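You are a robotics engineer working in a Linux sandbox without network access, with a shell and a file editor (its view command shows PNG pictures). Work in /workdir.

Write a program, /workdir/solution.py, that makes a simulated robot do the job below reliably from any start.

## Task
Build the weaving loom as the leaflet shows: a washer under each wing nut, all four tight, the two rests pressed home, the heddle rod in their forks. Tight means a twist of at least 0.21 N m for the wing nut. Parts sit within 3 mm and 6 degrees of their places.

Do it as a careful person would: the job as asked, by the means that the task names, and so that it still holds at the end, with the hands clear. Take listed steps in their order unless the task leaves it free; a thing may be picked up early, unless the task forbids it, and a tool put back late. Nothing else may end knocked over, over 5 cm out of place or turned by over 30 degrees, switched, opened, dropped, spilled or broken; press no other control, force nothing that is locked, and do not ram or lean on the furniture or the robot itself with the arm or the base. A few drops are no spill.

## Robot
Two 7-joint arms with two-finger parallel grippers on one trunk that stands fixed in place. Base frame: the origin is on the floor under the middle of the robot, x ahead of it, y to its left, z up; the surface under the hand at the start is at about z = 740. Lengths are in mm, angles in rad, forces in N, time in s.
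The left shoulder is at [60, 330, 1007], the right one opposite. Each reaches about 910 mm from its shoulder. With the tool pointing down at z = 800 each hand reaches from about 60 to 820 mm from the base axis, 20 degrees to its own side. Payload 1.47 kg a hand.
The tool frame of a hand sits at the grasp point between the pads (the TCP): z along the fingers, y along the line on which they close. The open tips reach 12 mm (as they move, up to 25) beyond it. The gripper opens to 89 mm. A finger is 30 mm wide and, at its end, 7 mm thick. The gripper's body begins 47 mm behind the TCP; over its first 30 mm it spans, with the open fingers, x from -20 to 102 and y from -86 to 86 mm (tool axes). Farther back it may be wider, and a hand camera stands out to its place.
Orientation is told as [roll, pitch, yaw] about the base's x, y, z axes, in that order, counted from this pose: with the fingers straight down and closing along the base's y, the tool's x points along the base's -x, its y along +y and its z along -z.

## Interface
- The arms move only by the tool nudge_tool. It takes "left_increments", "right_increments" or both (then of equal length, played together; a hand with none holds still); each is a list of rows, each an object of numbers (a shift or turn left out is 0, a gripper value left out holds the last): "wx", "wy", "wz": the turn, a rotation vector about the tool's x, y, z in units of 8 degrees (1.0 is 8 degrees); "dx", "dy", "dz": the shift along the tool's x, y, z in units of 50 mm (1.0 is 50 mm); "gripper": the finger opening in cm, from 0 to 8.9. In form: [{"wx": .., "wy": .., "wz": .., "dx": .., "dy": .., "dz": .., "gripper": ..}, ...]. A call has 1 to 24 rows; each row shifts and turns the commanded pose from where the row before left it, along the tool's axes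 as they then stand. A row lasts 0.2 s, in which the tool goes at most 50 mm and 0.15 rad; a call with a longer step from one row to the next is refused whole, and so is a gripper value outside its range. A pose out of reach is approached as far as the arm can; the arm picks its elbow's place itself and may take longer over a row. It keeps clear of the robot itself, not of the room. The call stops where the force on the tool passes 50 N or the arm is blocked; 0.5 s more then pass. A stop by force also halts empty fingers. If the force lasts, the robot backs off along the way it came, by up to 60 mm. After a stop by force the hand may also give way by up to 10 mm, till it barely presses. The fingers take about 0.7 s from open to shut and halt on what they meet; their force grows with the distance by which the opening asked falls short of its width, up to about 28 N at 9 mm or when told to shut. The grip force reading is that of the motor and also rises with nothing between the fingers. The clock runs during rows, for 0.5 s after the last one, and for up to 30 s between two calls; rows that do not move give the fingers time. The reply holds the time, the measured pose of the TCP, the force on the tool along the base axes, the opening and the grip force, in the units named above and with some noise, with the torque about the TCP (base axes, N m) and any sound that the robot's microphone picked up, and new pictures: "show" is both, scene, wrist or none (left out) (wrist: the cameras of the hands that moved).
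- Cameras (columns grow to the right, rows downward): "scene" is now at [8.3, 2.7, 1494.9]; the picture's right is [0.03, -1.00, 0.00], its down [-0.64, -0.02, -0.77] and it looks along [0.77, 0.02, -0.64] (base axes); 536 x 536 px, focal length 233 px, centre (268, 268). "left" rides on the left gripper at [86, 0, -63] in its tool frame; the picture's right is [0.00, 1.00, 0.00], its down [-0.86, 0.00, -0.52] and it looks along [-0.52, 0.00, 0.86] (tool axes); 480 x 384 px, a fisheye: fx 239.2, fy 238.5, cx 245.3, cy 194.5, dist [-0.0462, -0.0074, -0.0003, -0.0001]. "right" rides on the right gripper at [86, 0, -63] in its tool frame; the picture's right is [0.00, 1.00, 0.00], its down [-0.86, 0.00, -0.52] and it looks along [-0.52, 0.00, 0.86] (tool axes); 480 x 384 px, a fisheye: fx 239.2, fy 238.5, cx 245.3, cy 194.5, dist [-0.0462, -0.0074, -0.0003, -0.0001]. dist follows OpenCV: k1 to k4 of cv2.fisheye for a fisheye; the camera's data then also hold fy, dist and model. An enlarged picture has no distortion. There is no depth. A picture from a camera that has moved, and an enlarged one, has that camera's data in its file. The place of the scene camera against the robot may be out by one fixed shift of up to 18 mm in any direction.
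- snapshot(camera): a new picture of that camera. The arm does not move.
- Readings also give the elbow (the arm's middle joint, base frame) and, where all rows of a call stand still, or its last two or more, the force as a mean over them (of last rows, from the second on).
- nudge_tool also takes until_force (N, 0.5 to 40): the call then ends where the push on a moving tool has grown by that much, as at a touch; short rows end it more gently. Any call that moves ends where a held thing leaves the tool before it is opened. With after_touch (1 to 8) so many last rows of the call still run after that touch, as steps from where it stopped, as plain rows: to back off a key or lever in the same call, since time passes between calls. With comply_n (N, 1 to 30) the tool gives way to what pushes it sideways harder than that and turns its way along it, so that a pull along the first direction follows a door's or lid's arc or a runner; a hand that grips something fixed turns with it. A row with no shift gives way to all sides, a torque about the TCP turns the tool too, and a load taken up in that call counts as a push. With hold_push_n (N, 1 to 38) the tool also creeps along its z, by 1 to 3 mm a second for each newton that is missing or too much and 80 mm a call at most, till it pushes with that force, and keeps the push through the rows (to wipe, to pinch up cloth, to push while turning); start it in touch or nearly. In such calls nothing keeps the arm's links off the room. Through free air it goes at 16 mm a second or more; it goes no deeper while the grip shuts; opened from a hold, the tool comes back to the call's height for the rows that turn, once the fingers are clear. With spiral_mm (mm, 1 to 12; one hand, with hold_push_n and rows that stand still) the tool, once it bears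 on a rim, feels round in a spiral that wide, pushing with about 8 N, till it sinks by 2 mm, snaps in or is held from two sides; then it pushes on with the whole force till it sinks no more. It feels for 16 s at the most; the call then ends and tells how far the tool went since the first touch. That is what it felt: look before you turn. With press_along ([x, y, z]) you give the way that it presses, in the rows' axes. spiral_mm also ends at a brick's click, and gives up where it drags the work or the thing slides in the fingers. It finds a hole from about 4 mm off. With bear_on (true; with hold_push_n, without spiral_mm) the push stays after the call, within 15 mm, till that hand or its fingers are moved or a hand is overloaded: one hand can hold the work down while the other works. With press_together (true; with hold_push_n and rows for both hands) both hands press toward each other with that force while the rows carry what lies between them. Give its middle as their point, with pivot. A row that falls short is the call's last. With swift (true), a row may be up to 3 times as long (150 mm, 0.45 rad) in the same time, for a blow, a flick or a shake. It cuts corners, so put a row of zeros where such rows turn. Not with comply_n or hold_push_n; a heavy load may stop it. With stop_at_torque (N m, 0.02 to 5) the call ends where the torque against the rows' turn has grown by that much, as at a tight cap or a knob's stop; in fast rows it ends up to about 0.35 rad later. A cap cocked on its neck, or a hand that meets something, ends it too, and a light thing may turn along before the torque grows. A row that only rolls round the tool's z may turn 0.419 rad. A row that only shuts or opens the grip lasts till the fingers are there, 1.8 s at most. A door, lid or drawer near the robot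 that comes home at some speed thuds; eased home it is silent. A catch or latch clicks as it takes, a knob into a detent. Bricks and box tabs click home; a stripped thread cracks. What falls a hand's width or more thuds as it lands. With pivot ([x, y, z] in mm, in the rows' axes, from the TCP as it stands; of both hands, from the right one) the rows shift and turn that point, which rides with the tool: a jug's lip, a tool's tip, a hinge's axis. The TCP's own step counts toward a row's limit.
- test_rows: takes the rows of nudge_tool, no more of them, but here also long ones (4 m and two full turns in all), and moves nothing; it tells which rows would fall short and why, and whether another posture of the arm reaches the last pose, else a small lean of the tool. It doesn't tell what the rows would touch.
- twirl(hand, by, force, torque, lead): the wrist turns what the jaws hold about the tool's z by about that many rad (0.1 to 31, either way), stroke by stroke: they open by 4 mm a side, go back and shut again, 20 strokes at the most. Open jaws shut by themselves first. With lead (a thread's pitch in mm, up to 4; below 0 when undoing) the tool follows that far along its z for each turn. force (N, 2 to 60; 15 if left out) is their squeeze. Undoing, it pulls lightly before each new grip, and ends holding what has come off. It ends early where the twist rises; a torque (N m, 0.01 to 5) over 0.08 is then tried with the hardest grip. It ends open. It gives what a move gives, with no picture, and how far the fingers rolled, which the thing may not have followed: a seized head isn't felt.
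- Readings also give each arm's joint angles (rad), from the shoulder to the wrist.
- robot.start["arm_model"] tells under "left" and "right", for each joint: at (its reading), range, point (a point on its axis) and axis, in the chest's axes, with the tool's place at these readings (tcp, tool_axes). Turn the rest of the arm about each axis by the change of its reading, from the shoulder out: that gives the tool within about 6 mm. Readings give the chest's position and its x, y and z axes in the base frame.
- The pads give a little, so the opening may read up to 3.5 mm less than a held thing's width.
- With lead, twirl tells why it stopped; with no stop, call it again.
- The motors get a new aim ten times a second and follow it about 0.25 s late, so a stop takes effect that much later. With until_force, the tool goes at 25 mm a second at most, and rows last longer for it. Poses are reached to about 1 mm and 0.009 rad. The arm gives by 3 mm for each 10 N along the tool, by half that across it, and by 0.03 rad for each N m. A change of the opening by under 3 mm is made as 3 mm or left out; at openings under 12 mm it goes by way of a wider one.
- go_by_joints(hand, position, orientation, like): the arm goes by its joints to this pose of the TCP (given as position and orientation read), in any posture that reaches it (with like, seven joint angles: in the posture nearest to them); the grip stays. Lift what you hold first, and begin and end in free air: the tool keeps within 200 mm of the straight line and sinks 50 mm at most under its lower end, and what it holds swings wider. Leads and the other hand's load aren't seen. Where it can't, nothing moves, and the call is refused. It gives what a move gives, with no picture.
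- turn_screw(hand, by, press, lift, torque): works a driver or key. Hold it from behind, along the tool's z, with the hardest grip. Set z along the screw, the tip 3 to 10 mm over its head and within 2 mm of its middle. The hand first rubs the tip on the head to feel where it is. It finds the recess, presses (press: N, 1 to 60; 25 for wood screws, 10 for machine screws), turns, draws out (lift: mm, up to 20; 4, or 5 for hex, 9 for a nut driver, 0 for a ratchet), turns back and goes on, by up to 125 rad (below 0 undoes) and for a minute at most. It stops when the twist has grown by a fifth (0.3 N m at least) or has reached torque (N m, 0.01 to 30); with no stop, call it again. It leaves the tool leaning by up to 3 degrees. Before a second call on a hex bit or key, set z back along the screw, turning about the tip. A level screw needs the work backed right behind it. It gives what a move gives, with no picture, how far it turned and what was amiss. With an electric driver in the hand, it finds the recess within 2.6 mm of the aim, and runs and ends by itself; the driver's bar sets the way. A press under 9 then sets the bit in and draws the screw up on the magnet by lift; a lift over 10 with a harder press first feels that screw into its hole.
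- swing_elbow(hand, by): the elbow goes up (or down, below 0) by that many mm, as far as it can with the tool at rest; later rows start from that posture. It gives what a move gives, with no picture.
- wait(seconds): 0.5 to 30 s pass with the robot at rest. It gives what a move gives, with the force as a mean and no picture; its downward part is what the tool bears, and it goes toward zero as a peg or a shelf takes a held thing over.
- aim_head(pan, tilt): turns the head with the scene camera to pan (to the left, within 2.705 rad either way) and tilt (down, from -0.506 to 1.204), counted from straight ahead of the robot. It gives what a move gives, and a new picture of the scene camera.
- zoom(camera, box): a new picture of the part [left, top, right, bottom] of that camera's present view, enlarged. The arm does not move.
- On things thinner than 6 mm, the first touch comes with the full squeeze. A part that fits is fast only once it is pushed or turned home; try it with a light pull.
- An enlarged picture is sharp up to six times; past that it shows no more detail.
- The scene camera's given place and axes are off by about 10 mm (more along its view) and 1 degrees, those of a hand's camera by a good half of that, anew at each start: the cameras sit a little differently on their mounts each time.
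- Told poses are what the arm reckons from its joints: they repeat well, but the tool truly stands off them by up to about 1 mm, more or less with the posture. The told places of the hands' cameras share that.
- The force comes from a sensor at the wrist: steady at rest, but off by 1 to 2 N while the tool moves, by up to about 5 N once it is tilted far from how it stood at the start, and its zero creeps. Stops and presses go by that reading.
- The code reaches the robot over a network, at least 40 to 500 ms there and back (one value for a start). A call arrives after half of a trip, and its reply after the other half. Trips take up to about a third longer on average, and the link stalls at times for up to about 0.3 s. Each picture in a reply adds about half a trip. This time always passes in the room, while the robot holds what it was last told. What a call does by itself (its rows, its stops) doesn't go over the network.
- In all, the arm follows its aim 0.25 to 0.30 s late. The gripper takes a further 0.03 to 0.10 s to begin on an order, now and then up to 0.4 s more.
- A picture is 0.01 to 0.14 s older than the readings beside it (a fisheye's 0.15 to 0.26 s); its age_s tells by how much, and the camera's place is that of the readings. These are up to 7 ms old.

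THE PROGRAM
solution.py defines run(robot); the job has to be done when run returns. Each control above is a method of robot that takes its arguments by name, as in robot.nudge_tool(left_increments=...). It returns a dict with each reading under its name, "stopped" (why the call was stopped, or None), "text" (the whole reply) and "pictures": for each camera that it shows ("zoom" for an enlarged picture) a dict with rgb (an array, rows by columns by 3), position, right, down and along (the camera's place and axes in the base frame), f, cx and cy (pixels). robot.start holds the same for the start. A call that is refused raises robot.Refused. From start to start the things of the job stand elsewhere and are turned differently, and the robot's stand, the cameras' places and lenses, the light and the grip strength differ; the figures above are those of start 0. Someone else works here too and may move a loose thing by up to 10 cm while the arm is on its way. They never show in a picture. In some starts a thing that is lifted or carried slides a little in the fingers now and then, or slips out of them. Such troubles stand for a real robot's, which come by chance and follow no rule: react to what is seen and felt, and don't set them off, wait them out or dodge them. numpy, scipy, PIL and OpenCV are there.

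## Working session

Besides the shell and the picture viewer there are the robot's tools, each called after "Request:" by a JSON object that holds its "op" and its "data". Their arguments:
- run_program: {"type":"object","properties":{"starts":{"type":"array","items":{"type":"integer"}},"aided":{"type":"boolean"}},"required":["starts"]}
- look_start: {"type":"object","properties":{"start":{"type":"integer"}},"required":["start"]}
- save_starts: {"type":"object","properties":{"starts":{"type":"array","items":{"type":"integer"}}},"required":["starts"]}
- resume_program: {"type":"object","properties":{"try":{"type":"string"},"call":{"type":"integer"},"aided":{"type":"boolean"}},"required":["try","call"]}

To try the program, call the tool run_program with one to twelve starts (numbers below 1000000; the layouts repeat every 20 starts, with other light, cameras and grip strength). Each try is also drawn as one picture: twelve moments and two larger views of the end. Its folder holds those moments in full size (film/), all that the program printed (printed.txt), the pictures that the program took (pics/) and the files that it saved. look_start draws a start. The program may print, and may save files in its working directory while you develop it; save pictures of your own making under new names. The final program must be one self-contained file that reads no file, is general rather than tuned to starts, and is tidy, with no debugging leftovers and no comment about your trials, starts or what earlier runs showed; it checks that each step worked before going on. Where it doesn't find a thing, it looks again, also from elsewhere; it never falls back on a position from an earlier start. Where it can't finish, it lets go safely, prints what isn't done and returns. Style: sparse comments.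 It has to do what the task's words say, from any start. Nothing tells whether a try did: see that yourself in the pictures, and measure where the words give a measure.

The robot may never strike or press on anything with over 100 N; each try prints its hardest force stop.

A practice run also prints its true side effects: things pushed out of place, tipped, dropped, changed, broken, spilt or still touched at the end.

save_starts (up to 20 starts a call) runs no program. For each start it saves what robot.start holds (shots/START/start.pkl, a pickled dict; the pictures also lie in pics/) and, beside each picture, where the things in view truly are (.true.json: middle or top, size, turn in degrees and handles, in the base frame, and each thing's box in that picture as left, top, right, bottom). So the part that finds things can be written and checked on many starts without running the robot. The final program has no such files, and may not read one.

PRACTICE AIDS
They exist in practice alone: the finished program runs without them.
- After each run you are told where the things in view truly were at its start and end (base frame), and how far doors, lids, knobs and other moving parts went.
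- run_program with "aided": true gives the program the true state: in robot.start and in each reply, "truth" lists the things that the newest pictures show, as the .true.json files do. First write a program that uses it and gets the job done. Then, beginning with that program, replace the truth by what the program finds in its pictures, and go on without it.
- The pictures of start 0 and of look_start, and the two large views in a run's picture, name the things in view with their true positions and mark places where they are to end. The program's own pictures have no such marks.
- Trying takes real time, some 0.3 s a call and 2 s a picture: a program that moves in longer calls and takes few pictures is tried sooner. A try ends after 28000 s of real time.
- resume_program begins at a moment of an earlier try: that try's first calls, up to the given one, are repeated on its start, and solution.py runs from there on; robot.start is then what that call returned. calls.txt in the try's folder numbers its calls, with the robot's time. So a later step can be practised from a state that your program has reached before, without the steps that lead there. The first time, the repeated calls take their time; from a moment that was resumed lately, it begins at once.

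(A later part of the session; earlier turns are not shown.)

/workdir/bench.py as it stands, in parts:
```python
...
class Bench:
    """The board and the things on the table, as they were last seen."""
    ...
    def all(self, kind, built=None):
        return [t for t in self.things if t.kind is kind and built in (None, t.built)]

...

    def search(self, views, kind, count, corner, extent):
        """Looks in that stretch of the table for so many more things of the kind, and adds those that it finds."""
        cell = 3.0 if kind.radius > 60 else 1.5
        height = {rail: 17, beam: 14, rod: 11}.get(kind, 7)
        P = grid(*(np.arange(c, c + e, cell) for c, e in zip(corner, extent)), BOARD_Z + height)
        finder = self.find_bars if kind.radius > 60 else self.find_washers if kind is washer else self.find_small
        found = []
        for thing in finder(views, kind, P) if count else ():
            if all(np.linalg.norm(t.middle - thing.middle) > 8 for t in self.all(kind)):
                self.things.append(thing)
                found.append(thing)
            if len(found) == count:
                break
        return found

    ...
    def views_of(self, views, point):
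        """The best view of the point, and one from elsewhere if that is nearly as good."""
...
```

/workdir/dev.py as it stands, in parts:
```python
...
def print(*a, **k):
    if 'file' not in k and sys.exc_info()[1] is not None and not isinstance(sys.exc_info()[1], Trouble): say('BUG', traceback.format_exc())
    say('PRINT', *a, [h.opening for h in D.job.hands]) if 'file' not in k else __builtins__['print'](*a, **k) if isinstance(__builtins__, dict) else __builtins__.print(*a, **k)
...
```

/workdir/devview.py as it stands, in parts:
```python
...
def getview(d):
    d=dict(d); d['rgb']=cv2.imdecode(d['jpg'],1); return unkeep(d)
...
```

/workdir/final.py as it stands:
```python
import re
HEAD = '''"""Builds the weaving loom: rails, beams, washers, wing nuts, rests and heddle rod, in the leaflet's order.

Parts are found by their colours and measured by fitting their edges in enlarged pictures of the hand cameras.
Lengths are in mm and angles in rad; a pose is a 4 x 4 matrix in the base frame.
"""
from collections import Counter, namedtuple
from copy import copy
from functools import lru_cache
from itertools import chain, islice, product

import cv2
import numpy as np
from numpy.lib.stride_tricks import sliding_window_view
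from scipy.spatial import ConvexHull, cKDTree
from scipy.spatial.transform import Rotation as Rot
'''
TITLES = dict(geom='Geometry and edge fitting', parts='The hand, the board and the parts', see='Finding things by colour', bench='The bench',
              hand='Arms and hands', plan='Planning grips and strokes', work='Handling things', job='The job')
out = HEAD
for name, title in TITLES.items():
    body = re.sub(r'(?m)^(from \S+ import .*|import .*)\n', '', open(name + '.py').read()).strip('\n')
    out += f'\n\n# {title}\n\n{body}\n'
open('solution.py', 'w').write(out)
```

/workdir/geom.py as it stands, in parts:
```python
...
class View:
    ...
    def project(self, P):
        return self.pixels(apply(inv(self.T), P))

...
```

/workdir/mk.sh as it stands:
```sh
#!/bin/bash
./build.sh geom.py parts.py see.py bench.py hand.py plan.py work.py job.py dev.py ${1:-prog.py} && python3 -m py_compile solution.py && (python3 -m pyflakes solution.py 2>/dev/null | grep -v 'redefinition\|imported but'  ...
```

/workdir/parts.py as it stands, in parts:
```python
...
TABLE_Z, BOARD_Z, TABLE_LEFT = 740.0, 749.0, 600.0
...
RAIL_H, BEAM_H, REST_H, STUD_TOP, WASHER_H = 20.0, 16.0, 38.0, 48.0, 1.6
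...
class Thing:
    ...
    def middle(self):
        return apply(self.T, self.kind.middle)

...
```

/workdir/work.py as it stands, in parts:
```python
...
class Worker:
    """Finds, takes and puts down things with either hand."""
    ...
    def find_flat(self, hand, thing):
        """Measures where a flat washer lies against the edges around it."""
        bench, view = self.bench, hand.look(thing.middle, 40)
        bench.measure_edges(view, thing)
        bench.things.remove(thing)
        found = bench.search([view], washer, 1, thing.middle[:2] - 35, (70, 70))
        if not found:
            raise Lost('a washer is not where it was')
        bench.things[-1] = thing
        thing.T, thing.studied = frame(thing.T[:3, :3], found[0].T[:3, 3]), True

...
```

```bash
cd /workdir && python3 - <<'E'
s=open('bench.py').read()
a='''    def search(self, views, kind, count, corner, extent):'''
assert s.count(a)==1
s=s.replace(a,'''    def search(self, views, kind, count, corner, extent, z=None):''')
a='''for c, e in zip(corner, extent)), BOARD_Z + height)'''
assert s.count(a)==1
s=s.replace(a,'''for c, e in zip(corner, extent)), z or BOARD_Z + height)''')
open('bench.py','w').write(s)
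s=open('work.py').read()
a='''        found = bench.search([view], washer, 1, thing.middle[:2] - 35, (70, 70))
'''
assert s.count(a)==1
s=s.replace(a,'''        around = [view], washer, 1, thing.middle[:2] - 35, (70, 70)
        found = bench.search(*around) or bench.search(*around, z=thing.middle[2] + WASHER_H / 2)
''')
open('work.py','w').write(s)
E
grep -n "search" dev.py dry.py | cut -c1-160
python3 final.py
cat > t_fl3.py <<'E'
from devview import views_of, V_dummy if False else None
E
cat > t_fl3.py <<'E'
import devview as dv, solution as S, numpy as np, types
K={k.name:k for k in (S.rail,S.beam,S.rod,S.washer,S.nut,S.rest,S.holders)}
for run,ids in (('970',(116,122,124,147,170,193)),('969',(112,113,136,159)),('971',(92,93,123))):
    V,W=dv.views_of('runs/036_start'+run)
    for i in ids:
        v=dv.getview(V[i]); v.__class__=S.View
        b=S.Bench.__new__(S.Bench); b.brink=599.; b.things=[S.Thing(K[k],T,bu) for k,T,bu in V[i]['world']]; b.holders=b.things[0]
        t=min(b.all(S.washer,False),key=lambda t:np.linalg.norm(v.project(t.middle)-v.size/2))
        try:
            S.Worker.find_flat(types.SimpleNamespace(bench=b),types.SimpleNamespace(look=lambda *a:v),t); print(run,i,t.middle.round(1),t in b.things)
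        except S.Lost as e: print(run,i,e)
E
timeout 120 python3 t_fl3.py; ./mk.sh; timeout 200 python3 dry.py "[10,3]" 2>&1 | tail -6; echo; python3 final.py
```

```text
dev.py:10:START = int(_re.search(r'start(\d+)', os.getcwd()).group(1)) if _re.search(r'start(\d+)', os.getcwd()) else -1
dev.py:49:    extra = [l for l in h.state['text'].split('\n') if not _re.match(r'(time_s|left_|right_|chest|head pan|\w+ joints allow|stopped in)', l) and l.str
dev.py:163:    say('   TRUTH', *[f"{t['name'].split()[-1]} {t['centre']} y{t['yaw']} t{t['tilt']};" for t in ts if _re.search(word, t['name']) and np.linalg.nor
dry.py:78:Bench.search=lambda s,views,kind,n,*a:(s.things.extend(D.group),D.group)[1]
970 116 [496.2 357.2 740.9] True
970 122 [502.6 766.4 740.9] True
970 124 [499.4 737.4 740.8] True
970 147 [499.1 737.5 740.9] True
970 170 [499.3 737.5 740.9] True
970 193 [499.3 737.3 740.9] True
969 112 [491.9 -53.8 740.8] True
969 113 a washer is not where it was
969 136 a washer is not where it was
969 159 a washer is not where it was
971 92 [493.   21.4 740.8] True
971 93 [492.5 219.  740.6] True
971 123 a washer is not where it was
left: 
10: t 1291 cpu 38 jumps 102 clasp:21 pushed:1 PRINT:4left: 
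3: t 1255 cpu 38 jumps 91 clasp:21 PRINT:4
```

```bash
cd /workdir && mkdir -p bak_r5 && cp geom.py parts.py see.py bench.py hand.py plan.py work.py job.py solution.py bak_r5/ && rm -rf /tmp/iso && mkdir /tmp/iso && cp solution.py /tmp/iso/ && cd /tmp/iso && python3 - <<'E'
import ast, builtins, symtable, solution
src=open('solution.py').read()
def walk(t):
    for s in t.get_symbols():
        if s.is_referenced() and s.is_global() and not hasattr(solution,s.get_name()) and not hasattr(builtins,s.get_name()): print('undefined',s.get_name(),t.get_name())
    for c in t.get_children(): walk(c)
walk(symtable.symtable(src,'s','exec'))
print('imports ok;',len(src.splitlines()),'lines')
E
grep -nE "say\(|\bD\.|open\(|pickle|truth|dev|environ|start ?[0-9]" solution.py | head; grep -n "print(" solution.py; grep -n "around = " -A1 solution.py
```

```text
undefined p top
undefined x top
undefined y top
undefined r top
undefined h top
undefined t top
undefined kind top
undefined slot top
imports ok; 2676 lines
1877:            print(trouble)
2486:                print(f'Wing nut {corner + 1} is tight at {twist:.2f} N m.')
2656:                print(f'{words}: {trouble}')
2668:                print(trouble)
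2676:    print('Not done: ' + ', '.join(left) if left else 'The loom is built.')
542:    tilt, around = np.arccos(1 - 2 * i / len(i)), np.pi * (1 + 5 ** 0.5) * i
543-    turns = np.concatenate([Rot.from_euler('ZYZ', np.stack([around, tilt, np.full(len(i), roll)], 1)).as_matrix()
--
1925:        around = [view], washer, 1, thing.middle[:2] - 35, (70, 70)
1926-        found = bench.search(*around) or bench.search(*around, z=thing.middle[2] + WASHER_H / 2)
```

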